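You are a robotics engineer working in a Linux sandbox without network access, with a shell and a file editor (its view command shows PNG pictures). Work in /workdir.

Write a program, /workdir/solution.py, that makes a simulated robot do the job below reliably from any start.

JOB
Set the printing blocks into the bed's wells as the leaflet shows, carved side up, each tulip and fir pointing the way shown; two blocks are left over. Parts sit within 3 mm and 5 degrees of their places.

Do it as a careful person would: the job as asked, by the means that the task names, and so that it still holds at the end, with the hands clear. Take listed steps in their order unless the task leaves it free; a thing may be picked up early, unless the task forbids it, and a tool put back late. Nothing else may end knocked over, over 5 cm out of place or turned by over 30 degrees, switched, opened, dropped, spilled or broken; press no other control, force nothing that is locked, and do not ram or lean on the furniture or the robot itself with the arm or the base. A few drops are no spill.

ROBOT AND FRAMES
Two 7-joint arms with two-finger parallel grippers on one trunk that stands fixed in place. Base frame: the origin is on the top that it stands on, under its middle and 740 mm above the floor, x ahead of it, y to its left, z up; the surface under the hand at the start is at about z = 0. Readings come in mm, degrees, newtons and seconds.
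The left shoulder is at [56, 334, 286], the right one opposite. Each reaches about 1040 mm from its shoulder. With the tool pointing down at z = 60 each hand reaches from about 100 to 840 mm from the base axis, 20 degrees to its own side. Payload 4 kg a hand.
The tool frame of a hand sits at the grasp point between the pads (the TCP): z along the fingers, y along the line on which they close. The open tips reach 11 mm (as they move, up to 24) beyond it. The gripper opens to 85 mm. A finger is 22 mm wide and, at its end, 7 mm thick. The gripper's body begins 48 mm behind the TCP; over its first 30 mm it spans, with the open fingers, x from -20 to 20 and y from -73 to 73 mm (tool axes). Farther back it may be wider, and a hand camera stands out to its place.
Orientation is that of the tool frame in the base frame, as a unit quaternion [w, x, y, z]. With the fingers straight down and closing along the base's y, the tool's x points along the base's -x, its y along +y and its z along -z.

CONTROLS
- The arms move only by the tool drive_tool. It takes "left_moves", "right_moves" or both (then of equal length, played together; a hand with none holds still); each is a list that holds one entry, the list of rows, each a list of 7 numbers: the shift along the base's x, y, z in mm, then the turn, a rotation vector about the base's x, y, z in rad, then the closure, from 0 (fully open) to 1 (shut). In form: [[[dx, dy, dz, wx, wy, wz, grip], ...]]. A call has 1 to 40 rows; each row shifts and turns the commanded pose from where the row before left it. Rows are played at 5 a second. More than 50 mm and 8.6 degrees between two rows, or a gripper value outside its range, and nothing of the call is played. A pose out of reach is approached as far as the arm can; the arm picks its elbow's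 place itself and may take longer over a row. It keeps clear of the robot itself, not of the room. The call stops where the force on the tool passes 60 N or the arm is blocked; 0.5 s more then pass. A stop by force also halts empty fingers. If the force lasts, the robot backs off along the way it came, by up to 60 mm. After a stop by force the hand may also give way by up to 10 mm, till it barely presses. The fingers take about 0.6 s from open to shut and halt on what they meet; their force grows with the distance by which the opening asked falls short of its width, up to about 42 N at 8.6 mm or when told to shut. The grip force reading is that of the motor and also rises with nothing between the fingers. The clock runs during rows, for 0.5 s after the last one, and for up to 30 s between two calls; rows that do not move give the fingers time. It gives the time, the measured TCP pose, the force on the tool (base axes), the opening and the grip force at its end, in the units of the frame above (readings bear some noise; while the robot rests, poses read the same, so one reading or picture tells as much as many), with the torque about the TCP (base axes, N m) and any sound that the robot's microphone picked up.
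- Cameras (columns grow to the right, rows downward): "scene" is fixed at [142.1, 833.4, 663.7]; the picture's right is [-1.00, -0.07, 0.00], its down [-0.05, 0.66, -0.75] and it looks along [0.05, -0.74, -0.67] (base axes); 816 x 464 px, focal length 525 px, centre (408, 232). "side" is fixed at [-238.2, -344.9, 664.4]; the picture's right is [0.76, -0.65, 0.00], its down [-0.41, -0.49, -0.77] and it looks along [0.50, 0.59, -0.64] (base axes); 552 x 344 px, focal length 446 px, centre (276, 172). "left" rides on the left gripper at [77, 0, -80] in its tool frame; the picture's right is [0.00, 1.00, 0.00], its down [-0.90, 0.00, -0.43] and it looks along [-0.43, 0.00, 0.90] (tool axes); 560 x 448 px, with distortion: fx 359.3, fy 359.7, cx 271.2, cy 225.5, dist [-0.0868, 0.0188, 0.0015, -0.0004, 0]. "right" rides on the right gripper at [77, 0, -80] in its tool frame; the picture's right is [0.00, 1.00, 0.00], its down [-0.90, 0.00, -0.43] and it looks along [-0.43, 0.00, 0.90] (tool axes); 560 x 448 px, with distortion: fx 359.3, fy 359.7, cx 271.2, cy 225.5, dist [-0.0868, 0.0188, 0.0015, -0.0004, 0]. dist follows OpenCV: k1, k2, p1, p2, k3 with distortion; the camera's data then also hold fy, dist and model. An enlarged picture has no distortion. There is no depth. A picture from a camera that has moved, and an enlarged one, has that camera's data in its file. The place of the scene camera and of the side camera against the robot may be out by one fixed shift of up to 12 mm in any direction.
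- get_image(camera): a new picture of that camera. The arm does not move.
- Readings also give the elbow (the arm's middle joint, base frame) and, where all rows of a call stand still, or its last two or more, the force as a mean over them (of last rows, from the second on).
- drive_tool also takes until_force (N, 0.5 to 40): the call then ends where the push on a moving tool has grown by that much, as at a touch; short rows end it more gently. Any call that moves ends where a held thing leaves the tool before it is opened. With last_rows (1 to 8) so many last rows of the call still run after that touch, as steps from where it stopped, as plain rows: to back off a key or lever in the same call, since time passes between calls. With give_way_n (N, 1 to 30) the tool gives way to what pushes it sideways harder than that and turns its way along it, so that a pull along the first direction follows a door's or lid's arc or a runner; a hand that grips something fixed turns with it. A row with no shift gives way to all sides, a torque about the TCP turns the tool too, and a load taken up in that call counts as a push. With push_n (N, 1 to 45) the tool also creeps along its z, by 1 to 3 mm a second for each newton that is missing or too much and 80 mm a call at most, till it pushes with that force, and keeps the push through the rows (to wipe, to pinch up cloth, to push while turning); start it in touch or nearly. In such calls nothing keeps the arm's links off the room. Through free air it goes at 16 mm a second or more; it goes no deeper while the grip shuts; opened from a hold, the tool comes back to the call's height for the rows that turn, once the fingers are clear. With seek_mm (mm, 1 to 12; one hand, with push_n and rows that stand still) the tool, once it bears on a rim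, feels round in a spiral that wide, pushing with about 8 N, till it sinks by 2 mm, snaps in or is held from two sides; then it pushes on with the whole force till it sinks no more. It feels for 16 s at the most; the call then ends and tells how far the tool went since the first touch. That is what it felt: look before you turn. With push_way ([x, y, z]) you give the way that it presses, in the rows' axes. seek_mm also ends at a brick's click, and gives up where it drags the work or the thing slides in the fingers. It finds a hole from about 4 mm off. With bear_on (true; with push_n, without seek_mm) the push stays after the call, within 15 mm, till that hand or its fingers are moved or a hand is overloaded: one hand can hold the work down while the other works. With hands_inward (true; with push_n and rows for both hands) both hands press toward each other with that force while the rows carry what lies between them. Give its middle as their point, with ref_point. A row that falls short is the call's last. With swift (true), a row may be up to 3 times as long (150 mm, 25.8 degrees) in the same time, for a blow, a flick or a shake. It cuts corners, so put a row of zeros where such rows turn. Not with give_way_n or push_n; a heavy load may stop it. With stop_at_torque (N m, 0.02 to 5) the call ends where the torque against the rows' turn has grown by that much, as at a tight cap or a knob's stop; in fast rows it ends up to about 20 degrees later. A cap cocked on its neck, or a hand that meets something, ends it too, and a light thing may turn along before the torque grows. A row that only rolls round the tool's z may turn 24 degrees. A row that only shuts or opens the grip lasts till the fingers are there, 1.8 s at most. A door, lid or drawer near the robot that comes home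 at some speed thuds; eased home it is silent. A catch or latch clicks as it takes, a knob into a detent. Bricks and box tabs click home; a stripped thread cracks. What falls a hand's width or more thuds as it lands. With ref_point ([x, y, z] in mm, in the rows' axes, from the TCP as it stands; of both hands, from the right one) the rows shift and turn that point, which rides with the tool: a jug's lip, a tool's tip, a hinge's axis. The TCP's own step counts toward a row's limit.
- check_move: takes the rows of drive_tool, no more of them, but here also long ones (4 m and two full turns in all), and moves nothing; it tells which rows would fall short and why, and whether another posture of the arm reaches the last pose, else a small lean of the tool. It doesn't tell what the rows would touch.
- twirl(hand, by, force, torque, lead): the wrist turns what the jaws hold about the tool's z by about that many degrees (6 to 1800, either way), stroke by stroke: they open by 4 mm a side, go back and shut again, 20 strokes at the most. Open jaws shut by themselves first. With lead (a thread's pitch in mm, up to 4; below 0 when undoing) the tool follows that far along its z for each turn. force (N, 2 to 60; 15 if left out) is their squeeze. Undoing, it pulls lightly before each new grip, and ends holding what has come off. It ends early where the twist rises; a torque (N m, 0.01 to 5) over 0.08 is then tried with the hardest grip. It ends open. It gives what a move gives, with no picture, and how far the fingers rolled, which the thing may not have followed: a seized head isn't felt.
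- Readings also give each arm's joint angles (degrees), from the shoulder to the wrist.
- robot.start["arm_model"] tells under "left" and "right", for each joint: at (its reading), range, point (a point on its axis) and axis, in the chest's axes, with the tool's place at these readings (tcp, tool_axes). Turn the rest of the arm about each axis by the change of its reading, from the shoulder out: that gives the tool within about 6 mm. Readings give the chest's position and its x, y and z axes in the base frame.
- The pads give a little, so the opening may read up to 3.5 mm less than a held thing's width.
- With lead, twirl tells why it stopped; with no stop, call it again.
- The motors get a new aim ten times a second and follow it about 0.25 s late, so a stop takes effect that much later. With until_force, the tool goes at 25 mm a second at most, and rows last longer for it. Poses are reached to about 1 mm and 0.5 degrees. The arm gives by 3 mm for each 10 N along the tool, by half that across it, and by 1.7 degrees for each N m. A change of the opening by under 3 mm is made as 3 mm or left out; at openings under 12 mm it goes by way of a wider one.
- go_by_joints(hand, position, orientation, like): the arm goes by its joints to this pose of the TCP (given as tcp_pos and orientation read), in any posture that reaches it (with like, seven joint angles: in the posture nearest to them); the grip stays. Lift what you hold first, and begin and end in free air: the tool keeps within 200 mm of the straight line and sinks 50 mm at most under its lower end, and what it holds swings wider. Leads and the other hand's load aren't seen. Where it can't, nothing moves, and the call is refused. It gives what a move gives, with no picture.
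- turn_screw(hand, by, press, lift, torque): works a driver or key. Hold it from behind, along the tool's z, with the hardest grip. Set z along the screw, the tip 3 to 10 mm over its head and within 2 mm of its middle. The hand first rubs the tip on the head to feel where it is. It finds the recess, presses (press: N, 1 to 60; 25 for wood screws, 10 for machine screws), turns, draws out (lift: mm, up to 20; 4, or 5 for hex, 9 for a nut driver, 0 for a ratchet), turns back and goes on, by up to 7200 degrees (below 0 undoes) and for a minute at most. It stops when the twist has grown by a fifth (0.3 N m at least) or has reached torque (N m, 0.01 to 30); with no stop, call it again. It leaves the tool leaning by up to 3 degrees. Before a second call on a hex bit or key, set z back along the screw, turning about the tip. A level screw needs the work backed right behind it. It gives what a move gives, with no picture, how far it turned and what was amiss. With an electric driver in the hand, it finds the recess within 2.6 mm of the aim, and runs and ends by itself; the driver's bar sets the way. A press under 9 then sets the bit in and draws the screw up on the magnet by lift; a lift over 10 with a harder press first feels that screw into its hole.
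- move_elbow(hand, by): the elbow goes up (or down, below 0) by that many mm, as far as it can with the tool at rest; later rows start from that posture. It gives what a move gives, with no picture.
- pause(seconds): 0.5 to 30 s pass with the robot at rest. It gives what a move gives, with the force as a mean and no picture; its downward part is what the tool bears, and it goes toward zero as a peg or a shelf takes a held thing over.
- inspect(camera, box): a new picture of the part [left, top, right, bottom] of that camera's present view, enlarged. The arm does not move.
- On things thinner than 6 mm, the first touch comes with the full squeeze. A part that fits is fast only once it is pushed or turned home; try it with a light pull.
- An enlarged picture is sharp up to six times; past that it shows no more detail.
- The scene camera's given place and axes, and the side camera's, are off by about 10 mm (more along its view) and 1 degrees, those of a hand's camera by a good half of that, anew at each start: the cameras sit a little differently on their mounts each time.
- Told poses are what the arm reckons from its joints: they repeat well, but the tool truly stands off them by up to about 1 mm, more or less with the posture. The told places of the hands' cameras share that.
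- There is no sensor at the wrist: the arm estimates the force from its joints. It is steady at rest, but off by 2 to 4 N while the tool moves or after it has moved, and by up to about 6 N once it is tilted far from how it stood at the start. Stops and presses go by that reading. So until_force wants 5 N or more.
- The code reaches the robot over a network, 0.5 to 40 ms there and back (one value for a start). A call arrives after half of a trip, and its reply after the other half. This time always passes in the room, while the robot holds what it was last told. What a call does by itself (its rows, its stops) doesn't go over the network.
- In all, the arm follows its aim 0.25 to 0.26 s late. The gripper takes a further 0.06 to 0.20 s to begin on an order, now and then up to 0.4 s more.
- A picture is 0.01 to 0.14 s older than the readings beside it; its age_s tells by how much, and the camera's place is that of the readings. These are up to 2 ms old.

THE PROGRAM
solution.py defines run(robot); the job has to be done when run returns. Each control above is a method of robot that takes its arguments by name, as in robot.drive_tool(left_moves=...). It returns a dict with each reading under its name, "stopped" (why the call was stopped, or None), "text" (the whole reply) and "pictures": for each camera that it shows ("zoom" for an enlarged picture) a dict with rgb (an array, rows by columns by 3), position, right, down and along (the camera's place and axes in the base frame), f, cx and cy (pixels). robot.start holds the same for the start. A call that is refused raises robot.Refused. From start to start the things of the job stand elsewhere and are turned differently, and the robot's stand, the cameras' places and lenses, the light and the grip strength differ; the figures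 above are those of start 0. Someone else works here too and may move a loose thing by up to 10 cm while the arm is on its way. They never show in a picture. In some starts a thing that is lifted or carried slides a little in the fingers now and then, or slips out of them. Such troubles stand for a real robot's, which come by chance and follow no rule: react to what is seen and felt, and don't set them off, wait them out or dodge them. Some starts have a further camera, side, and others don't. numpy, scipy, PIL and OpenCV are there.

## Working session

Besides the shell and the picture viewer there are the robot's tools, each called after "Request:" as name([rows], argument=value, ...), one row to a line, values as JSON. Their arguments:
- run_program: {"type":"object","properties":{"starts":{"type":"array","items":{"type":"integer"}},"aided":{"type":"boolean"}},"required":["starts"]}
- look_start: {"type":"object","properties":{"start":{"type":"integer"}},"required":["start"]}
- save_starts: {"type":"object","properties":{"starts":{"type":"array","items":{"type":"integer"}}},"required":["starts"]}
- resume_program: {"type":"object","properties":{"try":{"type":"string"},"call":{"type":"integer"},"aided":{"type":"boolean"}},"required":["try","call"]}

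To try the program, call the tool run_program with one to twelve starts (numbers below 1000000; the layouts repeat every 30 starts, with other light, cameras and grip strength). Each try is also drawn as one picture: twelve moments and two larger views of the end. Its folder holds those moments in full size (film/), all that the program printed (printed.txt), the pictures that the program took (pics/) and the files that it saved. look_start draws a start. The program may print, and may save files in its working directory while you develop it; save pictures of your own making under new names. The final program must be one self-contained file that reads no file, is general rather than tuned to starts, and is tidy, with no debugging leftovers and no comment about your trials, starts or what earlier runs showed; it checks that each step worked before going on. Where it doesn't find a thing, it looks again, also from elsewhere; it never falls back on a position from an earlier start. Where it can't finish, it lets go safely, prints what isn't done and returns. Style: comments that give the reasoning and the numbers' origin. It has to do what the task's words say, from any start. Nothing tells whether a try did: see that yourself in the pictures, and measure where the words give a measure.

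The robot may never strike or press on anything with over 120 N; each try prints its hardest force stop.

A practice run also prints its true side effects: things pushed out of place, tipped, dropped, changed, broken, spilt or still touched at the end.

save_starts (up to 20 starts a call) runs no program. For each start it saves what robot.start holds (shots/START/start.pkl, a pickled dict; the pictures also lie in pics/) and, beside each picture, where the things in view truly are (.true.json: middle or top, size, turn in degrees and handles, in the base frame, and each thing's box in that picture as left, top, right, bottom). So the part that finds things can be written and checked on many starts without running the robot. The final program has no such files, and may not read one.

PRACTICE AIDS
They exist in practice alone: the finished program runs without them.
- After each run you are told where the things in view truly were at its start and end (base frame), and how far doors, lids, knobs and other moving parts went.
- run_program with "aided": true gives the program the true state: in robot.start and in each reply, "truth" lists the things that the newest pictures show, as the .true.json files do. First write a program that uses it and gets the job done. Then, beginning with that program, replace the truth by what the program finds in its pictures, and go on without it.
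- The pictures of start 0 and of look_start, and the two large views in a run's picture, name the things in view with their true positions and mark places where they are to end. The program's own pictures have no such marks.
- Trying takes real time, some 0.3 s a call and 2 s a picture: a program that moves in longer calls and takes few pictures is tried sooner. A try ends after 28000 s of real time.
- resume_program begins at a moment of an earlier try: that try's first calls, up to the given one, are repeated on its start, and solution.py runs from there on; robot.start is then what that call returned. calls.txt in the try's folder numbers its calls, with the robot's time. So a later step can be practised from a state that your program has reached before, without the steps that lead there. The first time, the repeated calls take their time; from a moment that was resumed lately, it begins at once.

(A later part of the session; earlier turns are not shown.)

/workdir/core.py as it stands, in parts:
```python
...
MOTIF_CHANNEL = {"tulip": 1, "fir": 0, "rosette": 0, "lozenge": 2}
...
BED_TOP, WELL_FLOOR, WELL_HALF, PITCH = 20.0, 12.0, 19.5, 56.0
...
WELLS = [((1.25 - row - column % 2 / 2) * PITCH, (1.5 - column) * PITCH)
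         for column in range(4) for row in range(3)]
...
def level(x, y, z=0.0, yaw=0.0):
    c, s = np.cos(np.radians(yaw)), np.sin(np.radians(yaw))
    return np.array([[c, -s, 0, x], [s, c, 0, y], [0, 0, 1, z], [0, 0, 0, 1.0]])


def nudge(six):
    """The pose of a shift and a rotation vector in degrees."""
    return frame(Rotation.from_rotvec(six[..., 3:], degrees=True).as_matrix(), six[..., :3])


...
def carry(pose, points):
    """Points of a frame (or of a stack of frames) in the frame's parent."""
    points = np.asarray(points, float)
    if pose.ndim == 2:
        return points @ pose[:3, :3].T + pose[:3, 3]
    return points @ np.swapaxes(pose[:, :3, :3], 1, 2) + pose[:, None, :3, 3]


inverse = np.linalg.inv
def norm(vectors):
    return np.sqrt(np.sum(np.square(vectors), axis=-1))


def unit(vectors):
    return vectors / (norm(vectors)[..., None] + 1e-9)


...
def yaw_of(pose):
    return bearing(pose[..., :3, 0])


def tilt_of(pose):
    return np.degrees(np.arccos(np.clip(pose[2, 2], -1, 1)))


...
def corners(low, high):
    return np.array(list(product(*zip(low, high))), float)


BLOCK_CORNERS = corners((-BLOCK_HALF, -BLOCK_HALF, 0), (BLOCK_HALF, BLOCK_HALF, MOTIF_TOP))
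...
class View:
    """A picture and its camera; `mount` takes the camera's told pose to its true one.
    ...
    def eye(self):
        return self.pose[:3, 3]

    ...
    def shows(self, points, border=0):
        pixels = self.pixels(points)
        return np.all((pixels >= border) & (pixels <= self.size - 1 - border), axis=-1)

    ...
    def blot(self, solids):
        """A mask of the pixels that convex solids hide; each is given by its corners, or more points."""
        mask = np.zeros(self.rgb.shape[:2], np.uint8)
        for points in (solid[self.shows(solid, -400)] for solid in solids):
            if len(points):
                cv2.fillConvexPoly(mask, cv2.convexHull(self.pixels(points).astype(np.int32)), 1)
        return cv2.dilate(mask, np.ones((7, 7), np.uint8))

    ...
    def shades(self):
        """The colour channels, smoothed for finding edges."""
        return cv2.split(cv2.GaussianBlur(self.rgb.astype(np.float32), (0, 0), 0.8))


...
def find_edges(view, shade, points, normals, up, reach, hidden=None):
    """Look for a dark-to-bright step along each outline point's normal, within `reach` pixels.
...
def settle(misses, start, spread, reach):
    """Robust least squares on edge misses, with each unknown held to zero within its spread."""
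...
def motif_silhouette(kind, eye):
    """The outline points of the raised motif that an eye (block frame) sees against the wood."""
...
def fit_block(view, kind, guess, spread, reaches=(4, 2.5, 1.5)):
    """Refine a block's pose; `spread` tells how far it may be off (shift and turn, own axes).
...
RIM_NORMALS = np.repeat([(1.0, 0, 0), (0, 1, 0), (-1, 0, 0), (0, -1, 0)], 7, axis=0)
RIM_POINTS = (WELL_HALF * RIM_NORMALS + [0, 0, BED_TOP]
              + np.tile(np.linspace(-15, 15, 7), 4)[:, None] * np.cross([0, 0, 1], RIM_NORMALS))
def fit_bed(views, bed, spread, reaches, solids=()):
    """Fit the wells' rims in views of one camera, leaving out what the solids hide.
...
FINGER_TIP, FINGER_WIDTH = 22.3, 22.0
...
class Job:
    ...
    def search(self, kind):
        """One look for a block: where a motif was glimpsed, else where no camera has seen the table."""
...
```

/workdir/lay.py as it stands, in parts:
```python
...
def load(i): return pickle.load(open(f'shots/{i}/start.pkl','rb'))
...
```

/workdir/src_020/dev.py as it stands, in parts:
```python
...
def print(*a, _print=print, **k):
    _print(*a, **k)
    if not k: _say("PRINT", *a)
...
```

View /workdir/v/a.png

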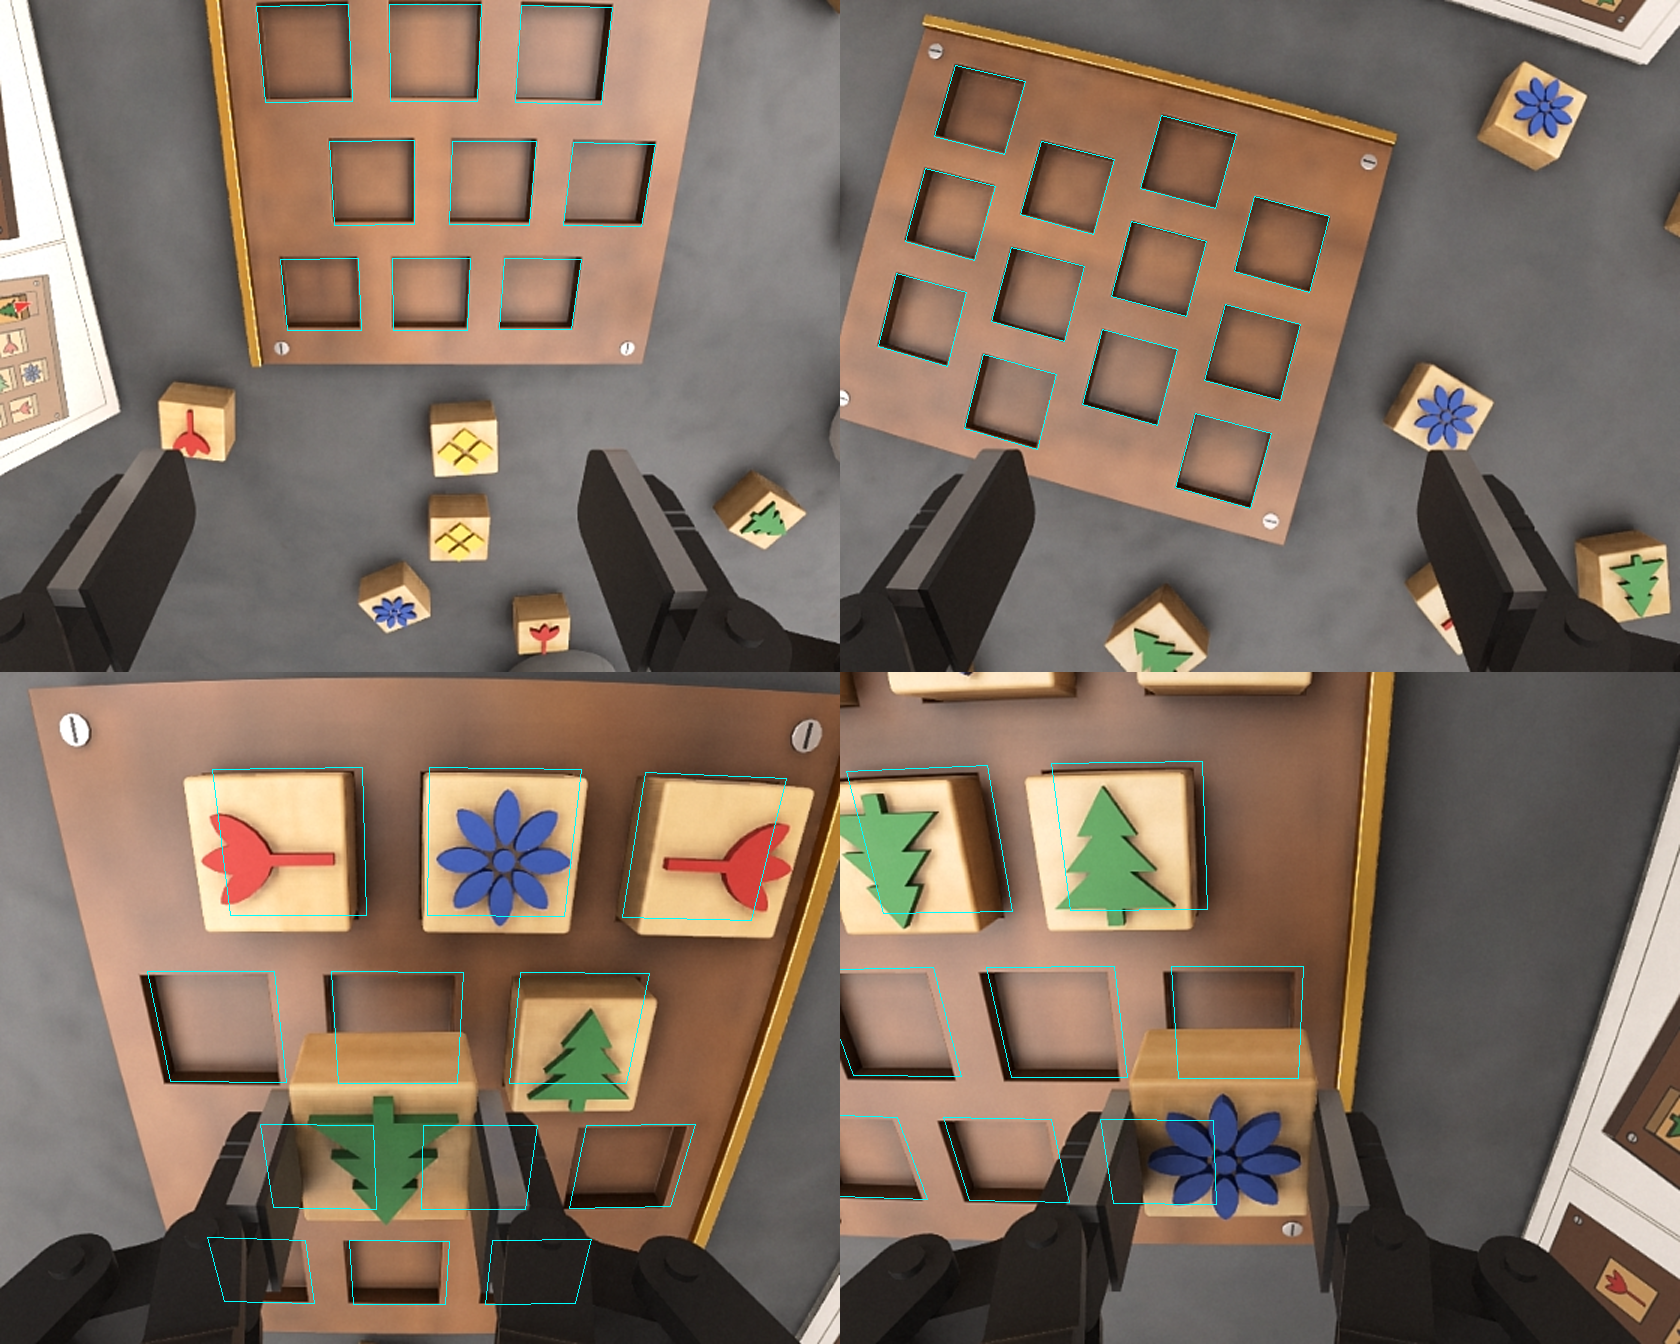

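```bash
cd /workdir; ls -d runs/*/ | awk -F/ '{print $2}' | awk -F_ '{print $1}' | uniq -c | tr '\n' ' '; ls runs/*/log.pkl | wc -l; cat > ins.py <<'E'
# collect the logged insertions
from core import *
import pickle,glob,re
PAT=[('tulip',0),('rosette',0),('tulip',180),('fir',90),('fir',270),('rosette',0),('rosette',0),('tulip',270),('tulip',90),('fir',180),('rosette',0),('fir',0)]
out=[];checks=[]
for d in sorted(glob.glob('runs/01[3-9]_*')+glob.glob('runs/02[02-9]_*')):
    try: L=pickle.load(open(d+'/log.pkl','rb'))
    except Exception: continue
    if 'held' not in L: continue
    held={h[0]:h for h in L['held']}
    filled=set(); cur=None; pic=None; plan=None; last=None; grip=False
    for line in open(d+'/dev.txt'):
        m=re.search(r'plan_for well (\d+) (\w+) cost \S+ (\w+) from .* to \((\S+) (\S+) (\S+) y(\S+) ',line)
        if m: plan=(int(m[1]),m[3],float(m[7])); cur=None
        m=re.search(r'#\d+ pic(\d+) (\w+)',line)
        if m: pic=int(m[1])
        if 'measure_held change' in line and pic in held:
            cam=L['log'][pic]['cam']
            cur=dict(run=d[5:],pic=L['log'][pic]['pic'],i=pic,well=plan[0],yaw=plan[2],filled=set(filled),guess=held[pic][2],hold=held[pic][3],mount=L['mounts'][cam],bed=L['beds'][cam],eye=L['eyes'][cam],remedies=0,end=None)
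        m=re.search(r'#\d+ drive \w+ \d+ (.*)\[([^\]]*)\] q .* F \[([^\]]*)\] w (\S+)',line.split('STOP')[0])
        if m:
            grip=float(m[4])<42
            if cur is not None and cur['end'] is None:
                if 'push_n' in line: cur['remedies']+=1
                if grip: last=np.array(m[2].split(),float),np.array(m[3].split(),float)
                else: cur['end'],cur['F']=last; out.append(cur)
        m=re.search(r'sits_in (\d+) (\w+)',line)
        if m:
            w=int(m[1]); cam=L['log'][pic]['cam']
            checks.append(dict(run=d[5:],pic=L['log'][pic]['pic'],i=pic,well=w,filled=filled-{w},said=m[2]=='True',grip=grip,mount=L['mounts'][cam],bed=L['beds'][cam],eye=L['eyes'][cam],final=w in filled))
            if m[2]=='True' and not grip: filled.add(w)
out=[c for c in out if c['end'][2]<62]
print(len(out),len(checks)); pickle.dump((out,checks),open('ins.pkl','wb'))
E
python ins.py; nproc
```

```text
      1 003       1 004       1 005       1 006       1 007       1 008       4 009       8 010       4 011       4 012      12 013       3 014      12 020      12 021       4 022 56
382 876
2
```

```bash
cd /workdir; cat > nf.py <<'E'
from core import *
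import pickle
np.set_printoptions(precision=2,suppress=True,linewidth=200)
PAT=[('tulip',0),('rosette',0),('tulip',180),('fir',90),('fir',270),('rosette',0),('rosette',0),('tulip',270),('tulip',90),('fir',180),('rosette',0),('fir',0)]
def seats(wells): return [(PAT[w][0],level(*WELLS[w],WELL_FLOOR,PAT[w][1])) for w in wells]
def fit_bed2(views, bed, spread, reaches, seated=(), solids=()):
    rims = np.vstack([RIM_POINTS + [x, y, 0] for x, y in WELLS]), np.tile(RIM_NORMALS, (len(WELLS), 1))
    marks = []
    for view in views:
        bodies = [carry(bed @ seat, BLOCK_CORNERS) for _, seat in seated]
        marks.append((view, 0, *rims, view.blot([*solids, *bodies])))
        hidden=view.blot(solids)
        for kind, seat in seated:
            points, normals = motif_silhouette(kind, carry(inverse(bed @ seat), view.eye))
            if len(points)>3 and view.shows(carry(bed@seat,points)).any():
                marks.append((view, MOTIF_CHANNEL[kind], carry(seat, points), normals @ seat[:3, :3].T, hidden))
    origins = {view: view.pose for view in views}
    def unpack(v):
        return bed @ level(*v[:4]), nudge(v[4:]) if len(v) > 4 else np.eye(4)
    def misses(v):
        pose, mount = unpack(v)
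        return np.concatenate([miss(carry(pose, m[2]), origins[m[0]] @ mount) for miss, m in zip(edges, marks)])
    values = np.zeros(len(spread))
    for reach in reaches:
        pose, mount = unpack(values)
        for view in views: view.pose = origins[view] @ mount
        edges = [find_edges(view, view.shades[ch], carry(pose, points), normals @ pose[:3, :3].T, pose[:3, 2], reach, mask) for view,ch,points,normals,mask in marks]
        values = settle(misses, values, spread, reach)
    m=misses(values)
    return *unpack(values), int(np.sum(abs(m) < 1.0)), len(m)
def fingers(tool): return [carry(tool, corners((-20, 18 * side, -50), (20, 60 * side, FINGER_TIP))) for side in (-1, 1)]
E
cat > t33.py <<'E'
from nf import *
import time
ins,_=pickle.load(open('ins.pkl','rb'))
R=[]
t=time.time()
for c in ins:
    v=View(c['pic'],c['mount'],np.zeros(2)); tool=v.told@inverse(c['eye']); bed=c['bed']; hold=c['hold']
    yaw=90*round((c['yaw']-yaw_of(bed))/90); seat=level(*WELLS[c['well']],WELL_FLOOR,yaw)
    solids=[carry(tool@inverse(hold),BLOCK_CORNERS)]+fingers(tool)
    S=seats(c['filled'])
    res=[];cn=[]
    b,_,n=fit_bed([v],bed,(.7,.7,.1),(3.5,2),solids+[carry(bed@s,BLOCK_CORNERS) for _,s in S])
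    beds=[bed,b if n>20 else bed]; cn=[0,n]
    for sp,rs in (((2,2,.01,.3),(10,6,3.5,2)),((2,2,1,.3),(10,6,3.5,2))):
        b,_,n,m=fit_bed2([v],bed,sp,rs,S,solids); beds.append(b); cn.append(n)
    for b in beds:
        g=b@seat@hold; d=c['end']-g[:3,3]; ax=unit(tool[:3,1]*[1,1,0]); res.append([d@np.cross(ax,[0,0,1]),d@ax,d[2]])
    R.append(dict(run=c['run'],i=c['i'],rem=c['remedies'],res=np.array(res),cn=cn,mv=[(inverse(bed)@b)[:3,3] for b in beds]))
print(time.time()-t)
pickle.dump(R,open('r33.pkl','wb'))
A=np.array([r['res'] for r in R]); rem=np.array([r['rem'] for r in R]); C=np.array([r['cn'] for r in R])
for k in range(A.shape[1]):
    for name,s in (('plain',rem==0),('remedied',rem>0)):
        e=A[s,k]; m=abs(e[:,:2]).max(axis=1)
        print(k,name,s.sum(),'mean',e.mean(axis=0),'sd',e.std(axis=0),'>1:',(m>1).sum(),'>1.5:',(m>1.5).sum(),'max %.1f'%m.max(),'count pct',np.percentile(C[s,k],[0,5,50]))
E
python t33.py
```

```text
63.04460382461548
0 plain 345 mean [-0.03  0.22  0.54] sd [0.55 0.54 0.54] >1: 50 >1.5: 10 max 2.0 count pct [0. 0. 0.]
0 remedied 37 mean [-13.03  -7.08  -1.75] sd [39.75 25.7   5.28] >1: 22 >1.5: 16 max 158.9 count pct [0. 0. 0.]
1 plain 345 mean [-0.08  0.07  0.54] sd [0.39 0.37 0.54] >1: 8 >1.5: 1 max 1.6 count pct [ 0. 11. 56.]
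1 remedied 37 mean [-13.07  -7.22  -1.75] sd [39.56 25.65  5.28] >1: 18 >1.5: 14 max 157.2 count pct [ 0.  0. 17.]
2 plain 345 mean [-0.11  0.02  0.54] sd [0.42 0.4  0.54] >1: 10 >1.5: 2 max 1.5 count pct [  8.  66. 146.]
2 remedied 37 mean [-12.74  -6.49  -1.75] sd [38.44 24.95  5.28] >1: 14 >1.5: 9 max 157.2 count pct [ 29.   34.4 123. ]
3 plain 345 mean [0.   0.01 0.2 ] sd [0.42 0.37 0.62] >1: 10 >1.5: 0 max 1.4 count pct [  8.  71. 153.]
3 remedied 37 mean [-12.72  -6.43  -1.92] sd [38.53 25.06  4.96] >1: 13 >1.5: 7 max 156.9 count pct [ 31.   35.8 126. ]
```

```bash
cd /workdir; cat > t34.py <<'E'
from nf import *
R=pickle.load(open('r33.pkl','rb'))
np.set_printoptions(precision=1)
for r in R:
    if r['rem']>0 or abs(r['res'][3,:2]).max()>1 or r['cn'][3]<30: print(r['run'],r['i'],'rem',r['rem'],'old',r['res'][1],'new',r['res'][3],r['cn'][1:],'mv',r['mv'][3])
E
python t34.py
```

```text
013_start11 44 rem 1 old [-0.7  0.6  0.5] new [-0.2 -0.1  0.1] [12, 135, 142] mv [ 0.6 -0.8  0.4]
013_start13 39 rem 1 old [ 0.2  0.4 -0. ] new [-0.4  0.1 -0.2] [30, 107, 110] mv [ 0.4 -0.8  0.2]
013_start13 46 rem 0 old [-0.8  1.4 -0.4] new [ 1.  -0.3 -0.8] [2, 79, 79] mv [-1.8  1.7  0.4]
013_start14 32 rem 1 old [-0.2 -0.6 -0.4] new [ 0.  -0.3 -1.4] [109, 140, 171] mv [ 0.6 -0.1  1. ]
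013_start15 23 rem 1 old [-0.   0.5  1.1] new [0.1 0.3 0.8] [107, 147, 151] mv [0.1 0.5 0.2]
013_start21 11 rem 1 old [-1.   0.6  0. ] new [-0.9  0.5 -0.4] [56, 62, 62] mv [-0.3  0.6  0.5]
013_start21 30 rem 1 old [-0.1 -0.3 -0.7] new [-0.3 -0.5 -0.7] [93, 222, 223] mv [-0.4 -0.9 -0. ]
013_start21 52 rem 1 old [ 0.6  0.4 -0.7] new [ 0.7 -0.  -0.6] [10, 159, 160] mv [ 0.3 -0.7 -0.1]
013_start23 11 rem 1 old [-0.3  0.5  0.3] new [-0.4  0.6  0.4] [131, 132, 132] mv [ 1.7  1.1 -0.1]
013_start4 20 rem 0 old [ 0.8 -0.   0.2] new [ 1.3  0.3 -0.4] [88, 143, 149] mv [0.3 0.  0.6]
013_start4 44 rem 1 old [0.1 0.7 0.4] new [-0.2  0.8  0.5] [40, 87, 87] mv [-0.3  0.2 -0.1]
013_start6 17 rem 0 old [ 0.  -0.9  0.7] new [ 0.2 -1.1  0.2] [92, 148, 155] mv [-0.1  0.1  0.5]
013_start6 26 rem 0 old [ 0.1 -0.7  0.9] new [ 0.3 -1.   0.2] [70, 147, 153] mv [-0.3  0.1  0.7]
013_start6 46 rem 1 old [ 0.1 -0.1  0.2] new [ 0.3 -0.4 -0.1] [17, 103, 103] mv [-0.3 -0.2  0.3]
013_start9 41 rem 1 old [0.3 0.2 1.1] new [0.3 0.1 0.8] [48, 174, 171] mv [-0.1  0.8  0.4]
014_start25 20 rem 1 old [-2.9 -0.4  1.8] new [-1.2 -0.5  0.7] [48, 90, 105] mv [0.8 0.8 1.1]
014_start25 165 rem 1 old [-0.2  0.4  0.3] new [-0.1 -0.3  1. ] [12, 155, 189] mv [-0.5  0.8 -0.7]
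014_start29 11 rem 1 old [0.5 1.  0.4] new [0.3 1.1 0.7] [57, 77, 80] mv [-0.5  1.3 -0.3]
014_start29 24 rem 1 old [-0.1  0.7  0.2] new [-0.1  0.7 -0.1] [119, 123, 123] mv [1.  0.8 0.2]
014_start29 28 rem 0 old [-0.1  0.3  0.2] new [ 1.   0.3 -0.8] [51, 82, 102] mv [0.7 1.2 0.9]
014_start29 49 rem 0 old [0.2 0.2 0.3] new [ 0.4 -1.4  0.6] [22, 201, 212] mv [ 1.3 -1.7 -0.4]
014_start29 146 rem 0 old [-0.8 -0.2  1. ] new [-0.4 -1.1  0.2] [13, 56, 69] mv [-0.6 -0.7  0.8]
014_start3 26 rem 0 old [ 0.3 -0.3  0.3] new [-0.  -1.1  0.3] [42, 178, 177] mv [ 1.  -0.7  0. ]
014_start3 38 rem 1 old [-0.1  0.5  0.2] new [ 0.2  0.3 -0.5] [38, 126, 132] mv [0.5 0.4 0.7]
014_start3 45 rem 0 old [ 0.2 -0.   0.6] new [-0.   0.3  0.5] [0, 8, 8] mv [0.3 0.3 0.1]
020_start1005 42 rem 0 old [ 0.5 -0.7 -0.3] new [ 0.8 -1.1 -1. ] [36, 175, 194] mv [0.6 1.1 0.8]
020_start1005 48 rem 1 old [-0.1  0.1 -0.4] new [-0.3  0.1 -0.3] [56, 177, 181] mv [ 0.3 -1.1 -0.1]
020_start1009 44 rem 1 old [-0.7 -0.8 -0.2] new [-0.7  0.1 -0.9] [15, 32, 36] mv [0.8 0.  0.7]
020_start1009 50 rem 2 old [-0.5 -1.8  0.9] new [-0.3 -0.5  0.2] [7, 29, 31] mv [0.9 0.1 0.7]
020_start1058 44 rem 1 old [-0.9  0.2  1.3] new [-1.1  0.6  0.9] [16, 35, 35] mv [0.3 0.2 0.3]
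020_start1071 26 rem 1 old [-0.5 -0.3  0.7] new [-0.3  0.   0.1] [91, 191, 226] mv [-0.3  0.4  0.6]
020_start1092 47 rem 0 old [-0.7 -0.3  0.6] new [-1.4 -0.6  0.8] [13, 152, 160] mv [ 0.2 -0.6 -0.2]
020_start33 46 rem 0 old [ 0.2  0.2 -0.1] new [-0.6 -0.5 -0.6] [0, 18, 19] mv [-0.6  0.7  0.5]
022_start199 11 rem 2 old [-0.6 -0.6  0.2] new [ 0.5 -0.1 -0.9] [36, 101, 124] mv [ 0.2 -2.   1.1]
022_start199 25 rem 2 old [ 2.2 -2.1  0.2] new [ 1.2  0.  -0.7] [14, 169, 179] mv [-2.2 -1.   0.9]
022_start199 33 rem 2 old [ 2.2 -1.9  1.3] new [0.2 0.1 0.8] [0, 185, 173] mv [-2.1 -2.2  0.5]
022_start199 40 rem 2 old [-157.2    4.3   -9.4] new [-156.9    4.6  -10.2] [83, 126, 165] mv [ 0.1 -1.7  0.8]
022_start199 54 rem 2 old [-0.4 -2.   0.6] new [-1.4  0.3  0.1] [7, 197, 206] mv [-2.2 -1.2  0.5]
022_start199 61 rem 2 old [-2.  -1.1  4.2] new [-2.8  0.1  3.4] [7, 205, 209] mv [-1.1 -1.   0.8]
022_start199 67 rem 2 old [ 0.2 -1.5  0.8] new [-0.3  0.   0.5] [23, 167, 166] mv [-1.7 -1.6  0.3]
022_start199 82 rem 1 old [-0.4  0.3  0.1] new [-0.9  1.1  0. ] [9, 52, 52] mv [0.7 0.6 0. ]
022_start491 39 rem 2 old [-0.2 -1.3 -0.3] new [-0.1  0.6 -0. ] [17, 194, 198] mv [ 0.1 -1.8 -0.3]
022_start491 47 rem 2 old [-114.6  -10.5  -12.3] new [-109.9   -9.   -11.5] [2, 95, 99] mv [ 1.5 -4.7 -0.8]
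022_start491 53 rem 2 old [-114.8  -10.1  -12.4] new [-110.    -8.9  -11.8] [0, 87, 88] mv [ 1.2 -4.8 -0.5]
022_start491 59 rem 2 old [-113.7  -10.5  -12.6] new [-108.8   -8.9  -11.3] [0, 103, 126] mv [ 1.8 -5.  -1.3]
022_start491 65 rem 2 old [-0.1 -2.7  0.1] new [0.  0.4 0.4] [7, 88, 88] mv [-0.  -3.1 -0.4]
022_start491 75 rem 2 old [  11.6 -113.7  -20.3] new [  11.7 -110.6  -19.6] [7, 89, 105] mv [-0.1 -3.1 -0.7]
022_start491 81 rem 2 old [  10.5 -113.9  -12.2] new [  10.6 -110.8  -11.6] [7, 95, 100] mv [-0.1 -3.1 -0.6]
022_start491 87 rem 2 old [ 0.6 -2.4  0.2] new [0.7 0.5 0.3] [7, 71, 71] mv [-0. -3. -0.]
```

```bash
cd /workdir; grep -E "calibrate|measure_held|fit_bed|seek" runs/022_start491/dev.txt | cut -c1-100,150-260 | head -60; python - <<'E'
from nf import *
R=pickle.load(open('r33.pkl','rb'))
np.set_printoptions(precision=1)
for r in R:
    if r['run'] in('022_start491','022_start199'): print(r['run'][-3:],r['i'],r['mv'][3],end='; ')
E
```

```text
  11.5 fit_bed count 1179 moved (-7.9 3.6 0.0 y0.4 t0.0)
  11.5 calibrate right bed (393.1 246.2 0.0 y-45.6 t0.0) mount [-0.07, -5.14, -5.15, 0.5, 0.21, -0.3
  30.1 fit_bed count 1200 moved (4.2 5.3 0.0 y0.6 t0.0)
  30.1 calibrate left bed (391.9 244.9 0.0 y-45.0 t0.0) mount [4.01, -5.11, -0.65, 0.3, -0.24, 0.21]
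  50.3 measure_held change [ 0.1 -0.2 -0.1  0.1  0.1 -0.1] share 0.98
  50.3 fit_bed count 138 moved (0.3 0.1 0.0 y-0.1 t0.0)
  66.5 measure_held change [-0.4  0.  -1.8  0.   0.1 -0.1] share 0.97
  66.5 fit_bed count 133 moved (0.1 0.3 0.0 y-0.0 t0.0)
  87.3 measure_held change [ 0.   0.7 -3.1 -0.1 -0.1 -0.1] share 1.00
  87.3 fit_bed count 115 moved (0.1 0.3 0.0 y-0.0 t0.0)
 104.6 measure_held change [ 0.1  0.1  0.1 -0.  -0.   0. ] share 0.96
 104.6 fit_bed count 150 moved (0.6 0.2 0.0 y-0.0 t0.0)
 122.8 measure_held change [ 0.   0.8  0.8  0.  -0.   0. ] share 0.96
 122.8 fit_bed count 112 moved (0.1 0.0 0.0 y-0.0 t0.0)
 138.8 measure_held change [-0.   0.4 -0.   0.   0.1  0.1] share 1.00
 138.8 fit_bed count 111 moved (0.0 -0.3 0.0 y-0.0 t0.0)
 155.0 measure_held change [ 0.  -0.1  0.1 -0.   0.  -0.1] share 0.97
 155.0 fit_bed count 40 moved (0.1 0.5 0.0 y-0.0 t0.0)
 173.0 measure_held change [ 0.2 -0.1  0.1 -0.  -0.  -0. ] share 1.00
 173.0 fit_bed count 122 moved (0.5 -0.1 0.0 y0.0 t0.0)
 195.6 measure_held change [ 0.2  0.   0.1  0.  -0.1  0. ] share 1.00
 195.6 fit_bed count 12 moved (0.1 -0.1 0.0 y0.0 t0.0)
 221.6 measure_held change [-0.2 -0.1  0.1  0.  -0.1 -0. ] share 1.00
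 221.6 fit_bed count 17 moved (0.1 -0.0 0.0 y0.0 t0.0)
 238.5   #180 drive right 3 {'push_n': 10, 'seek_mm': 4} [361.  156.9  45.4] q [ 51  53 -13  76  12 : it sank and bears again, or is held from two side [-2.7, -3.3, -7.6]
 260.6 measure_held change [ 0.  -0.4 -0.2 -0.1  0.  -0. ] share 0.94
 260.6 fit_bed count 13 moved (0.0 0.2 0.0 y-0.0 t0.0)
 283.2 measure_held change [-0.1 -0.6 -0.   0.   0.  -0.1] share 0.99
 283.2 fit_bed count 2 moved (0.3 -0.0 0.0 y0.0 t0.0)
 305.9   #216 drive right 3 {'push_n': 10, 'seek_mm': 4} [286.4 238.9  53.4] q [ 52  60 -36  66  36 
 323.7 measure_held change [-0.1 -0.3  0.   0.   0.1 -0.1] share 0.99
 323.7 fit_bed count 0 moved (-0.0 -0.0 0.0 y-0.0 t0.0)
 334.5   #240 drive right 3 {'push_n': 10, 'seek_mm': 4} [277.8 243.   52.2] q [ 52  61 -38  66  37 
 352.8 measure_held change [-0.1  0.1 -0.5  0.1  0.  -0. ] share 0.96
 352.8 fit_bed count 0 moved (-0.0 -0.0 0.0 y-0.0 t0.0)
 364.7   #264 drive right 3 {'push_n': 10, 'seek_mm': 4} [275.4 241.9  54.8] q [ 53  54 -35  82  47 
 384.8 measure_held change [-0.1  0.2  0.4  0.1 -0.1 -0.2] share 0.93
 384.8 fit_bed count 7 moved (-0.3 0.0 0.0 y-0.0 t0.0)
 400.6   #288 drive right 3 {'push_n': 10, 'seek_mm': 4} [281.9 235.5  45.9] q [ 59  57 -20  67  19 : it sank and bears again, or is held from two side [-2.9, -4.4, -7.7]
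 433.7 measure_held change [ 0.2  0.2 -0.   0.1  0.1 -0.1] share 0.90
 433.7 fit_bed count 7 moved (-0.6 0.0 0.0 y-0.0 t0.0)
 456.4   #326 drive right 3 {'push_n': 10, 'seek_mm': 4} [283.1 243.2  55.1] q [ 69  60 -12  56  21 
 474.4 measure_held change [ 0.2  0.2 -0.   0.1  0.  -0.1] share 0.90
 474.4 fit_bed count 7 moved (-0.6 0.0 0.0 y-0.0 t0.0)
 493.9   #350 drive right 3 {'push_n': 10, 'seek_mm': 4} [274.5 248.3  55.1] q [ 70  61 -13  56  22 
 513.0 measure_held change [ 0.3  0.2  0.5 -0.   0.1 -0.1] share 0.98
 513.0 fit_bed count 7 moved (-0.0 -0.0 0.0 y-0.0 t0.0)
 534.5   #374 drive right 3 {'push_n': 10, 'seek_mm': 4} [285.2 232.6  46.7] q [ 46  57 -29  75  10 : it sank and bears again, or is held from two side [-3.1, -4.7, -8.0]
199 11 [ 0.2 -2.   1.1]; 199 16 [ 0.3 -1.3  0.3]; 199 19 [-0.9 -0.3  0.8]; 199 22 [-0.9 -0.5  0.4]; 199 25 [-2.2 -1.   0.9]; 199 30 [-2.  -0.8  1.1]; 199 33 [-2.1 -2.2  0.5]; 199 40 [ 0.1 -1.7  0.8]; 199 46 [ 0.3 -1.7  0.7]; 199 49 [-0.8 -0.3  0.6]; 199 54 [-2.2 -1.2  0.5]; 199 61 [-1.1 -1.   0.8]; 199 67 [-1.7 -1.6  0.3]; 199 74 [ 0.5 -1.9  0.9]; 199 77 [ 0.2 -0.3  0.8]; 199 82 [0.7 0.6 0. ]; 491 11 [0.3 0.1 0. ]; 491 14 [0.1 0.3 0.3]; 491 17 [ 0.1  0.3 -0. ]; 491 20 [0.6 0.1 0.1]; 491 23 [0.1 0.  0. ]; 491 26 [0.1 0.  0.4]; 491 29 [0.4 0.5 0.5]; 491 32 [ 0.5 -0.3  0.5]; 491 36 [ 0.4 -0.   0.2]; 491 39 [ 0.1 -1.8 -0.3]; 491 44 [0.2 0.4 0.4]; 491 47 [ 1.5 -4.7 -0.8]; 491 53 [ 1.2 -4.8 -0.5]; 491 59 [ 1.8 -5.  -1.3]; 491 65 [-0.  -3.1 -0.4]; 491 75 [-0.1 -3.1 -0.7]; 491 81 [-0.1 -3.1 -0.6]; 491 87 [-0. -3. -0.]; 
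```

```bash
cd /workdir; cat > t35.py <<'E'
from nf import *
_,checks=pickle.load(open('ins.pkl','rb'))
R=[];cache={}
for c in checks:
    if c['grip']: continue
    v=View(c['pic'],c['mount'],np.zeros(2)); tool=v.told@inverse(c['eye']); bed=c['bed']; w=c['well']
    key=(c['run'],c['i'])
    if key not in cache:
        S=seats(c['filled']|{w})
        cache={key:fit_bed2([v],bed,(2.5,2.5,1,.3),(12,7,3.5,2),S if c['final'] else S[:0]+seats(c['filled']),fingers(tool)+([] if c['final'] else [carry(bed@seats([w])[0][1],BLOCK_CORNERS)]))}
    b,_,n,m=cache[key]
    seat=b@seats([w])[0][1]; F=[]
    for sp,rs in (((.7,.7,3,2,2,2),(4,2.5,1.5)),((2,2,.2,.2,.2,2),(6,4,2.5,1.5)),((2,2,3,.2,.2,2),(6,4,2.5,1.5))):
        s,p=fit_block(v,PAT[w][0],seat,sp,rs); e=inverse(seat)@p
        F.append([s,norm(e[:2,3]),e[2,3],tilt_of(e),abs(yaw_of(e))])
    ray=unit(v.eye-seat[:3,3])
    R.append(dict(run=c['run'],i=c['i'],well=w,said=c['said'],final=c['final'],F=np.array(F),n=n,ang=np.degrees(np.arccos(ray[2]))))
pickle.dump(R,open('r35.pkl','wb'))
E
time python t35.py; cat > t36.py <<'E'
from nf import *
R=pickle.load(open('r35.pkl','rb'))
for fin in (False,True):
    G=[r for r in R if r['said'] and r['final']==fin and not (r['run']=='022_start125' and r['well']==8)]
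    A=np.array([r['F'] for r in G]); print('final',fin,len(G),'n',np.percentile([r['n'] for r in G],[0,5,50]))
    for k in range(3):
        print(k,'share',np.percentile(A[:,k,0],[0,1,5,50]),'lat',np.percentile(A[:,k,1],[50,95,99,100]),'z',np.percentile(A[:,k,2],[0,1,50,99,100]),'tilt',np.percentile(A[:,k,3],[50,99,100]),'yaw',np.percentile(A[:,k,4],[99,100]))
for r in R:
    if not r['said'] or (r['run']=='022_start125' and r['well']==8) or r['F'][1,0]<0.8 or r['F'][1,1]>1.3: print(r['run'],r['i'],r['well'],r['said'],r['final'],'ang %d'%r['ang'],r['n'],*r['F'])
E
python t36.py
```

```text
final False 370 n [ 91.  113.  193.5]
0 share [0.8  0.82 0.92 0.98] lat [0.17 0.39 0.5  0.62] z [-1.02 -0.79  0.47  1.58  2.  ] tilt [0.42 1.52 1.74] yaw [0.63 0.86]
1 share [0.81 0.83 0.91 0.98] lat [0.4  0.73 0.87 1.04] z [-0.01 -0.01  0.01  0.03  0.04] tilt [0.01 0.04 0.05] yaw [0.59 0.71]
2 share [0.81 0.83 0.92 0.98] lat [0.39 0.92 1.33 1.56] z [-1.26 -0.66  0.58  2.4   3.19] tilt [0.01 0.04 0.04] yaw [0.58 0.68]
final True 436 n [353. 524. 581.]
0 share [0.8  0.85 0.92 0.98] lat [0.11 0.27 0.36 0.42] z [-0.89 -0.78  0.14  1.31  1.48] tilt [0.37 0.97 1.29] yaw [0.65 0.96]
1 share [0.8  0.86 0.9  0.98] lat [0.29 0.61 0.77 0.84] z [-0.01 -0.    0.    0.01  0.02] tilt [0.   0.01 0.04] yaw [0.61 1.07]
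2 share [0.8  0.86 0.91 0.98] lat [0.29 0.61 0.75 1.06] z [-0.85 -0.66  0.11  1.13  2.15] tilt [0.   0.01 0.03] yaw [0.64 1.02]
014_start25 144 3 False True ang 4 541 [ 0.44  0.11 -0.36  0.35  0.02] [ 0.43  0.28 -0.    0.    0.07] [ 0.43  0.28 -0.29  0.    0.04]
014_start25 145 3 False True ang 37 499 [0.29 0.49 1.72 2.59 1.59] [0.3  2.45 0.01 0.03 1.85] [0.24 1.85 1.08 0.02 1.2 ]
022_start125 38 8 True False ang 23 255 [ 0.87  0.39 -1.28  1.41  0.03] [ 0.89  1.69 -0.    0.01  0.01] [ 0.93  1.77 -0.    0.01  0.01]
022_start125 51 8 True True ang 3 540 [ 0.96  0.94 -0.26  3.4   0.09] [0.96 2.54 0.   0.01 0.06] [0.96 2.56 0.16 0.01 0.01]
022_start199 36 6 False False ang 21 194 [0.93 0.27 0.14 0.76 0.26] [0.93 0.47 0.   0.02 0.3 ] [0.91 0.37 0.41 0.02 0.3 ]
022_start199 57 8 False False ang 35 223 [ 0.82  0.17 -0.52  0.5   0.04] [ 0.82  0.34 -0.    0.01  0.02] [ 0.82  0.31 -0.05  0.01  0.03]
022_start199 70 9 False False ang 23 169 [0.78 0.09 0.51 0.09 0.08] [0.77 0.24 0.01 0.01 0.1 ] [0.77 0.13 0.63 0.   0.09]
022_start491 68 11 False False ang 24 157 [0.92 0.17 0.83 0.15 0.08] [0.92 0.64 0.   0.   0.07] [0.95 0.49 0.31 0.   0.09]
022_start491 91 8 False True ang 15 610 [1.   0.11 0.64 0.22 0.35] [1.   0.27 0.   0.   0.37] [1.   0.18 0.51 0.   0.39]
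022_start491 91 10 False True ang 16 610 [0.98 0.11 0.6  0.43 0.38] [0.98 0.35 0.   0.01 0.33] [0.98 0.33 0.12 0.01 0.33]
real	1m36.202s
user	1m32.550s
sys	0m3.740s
```

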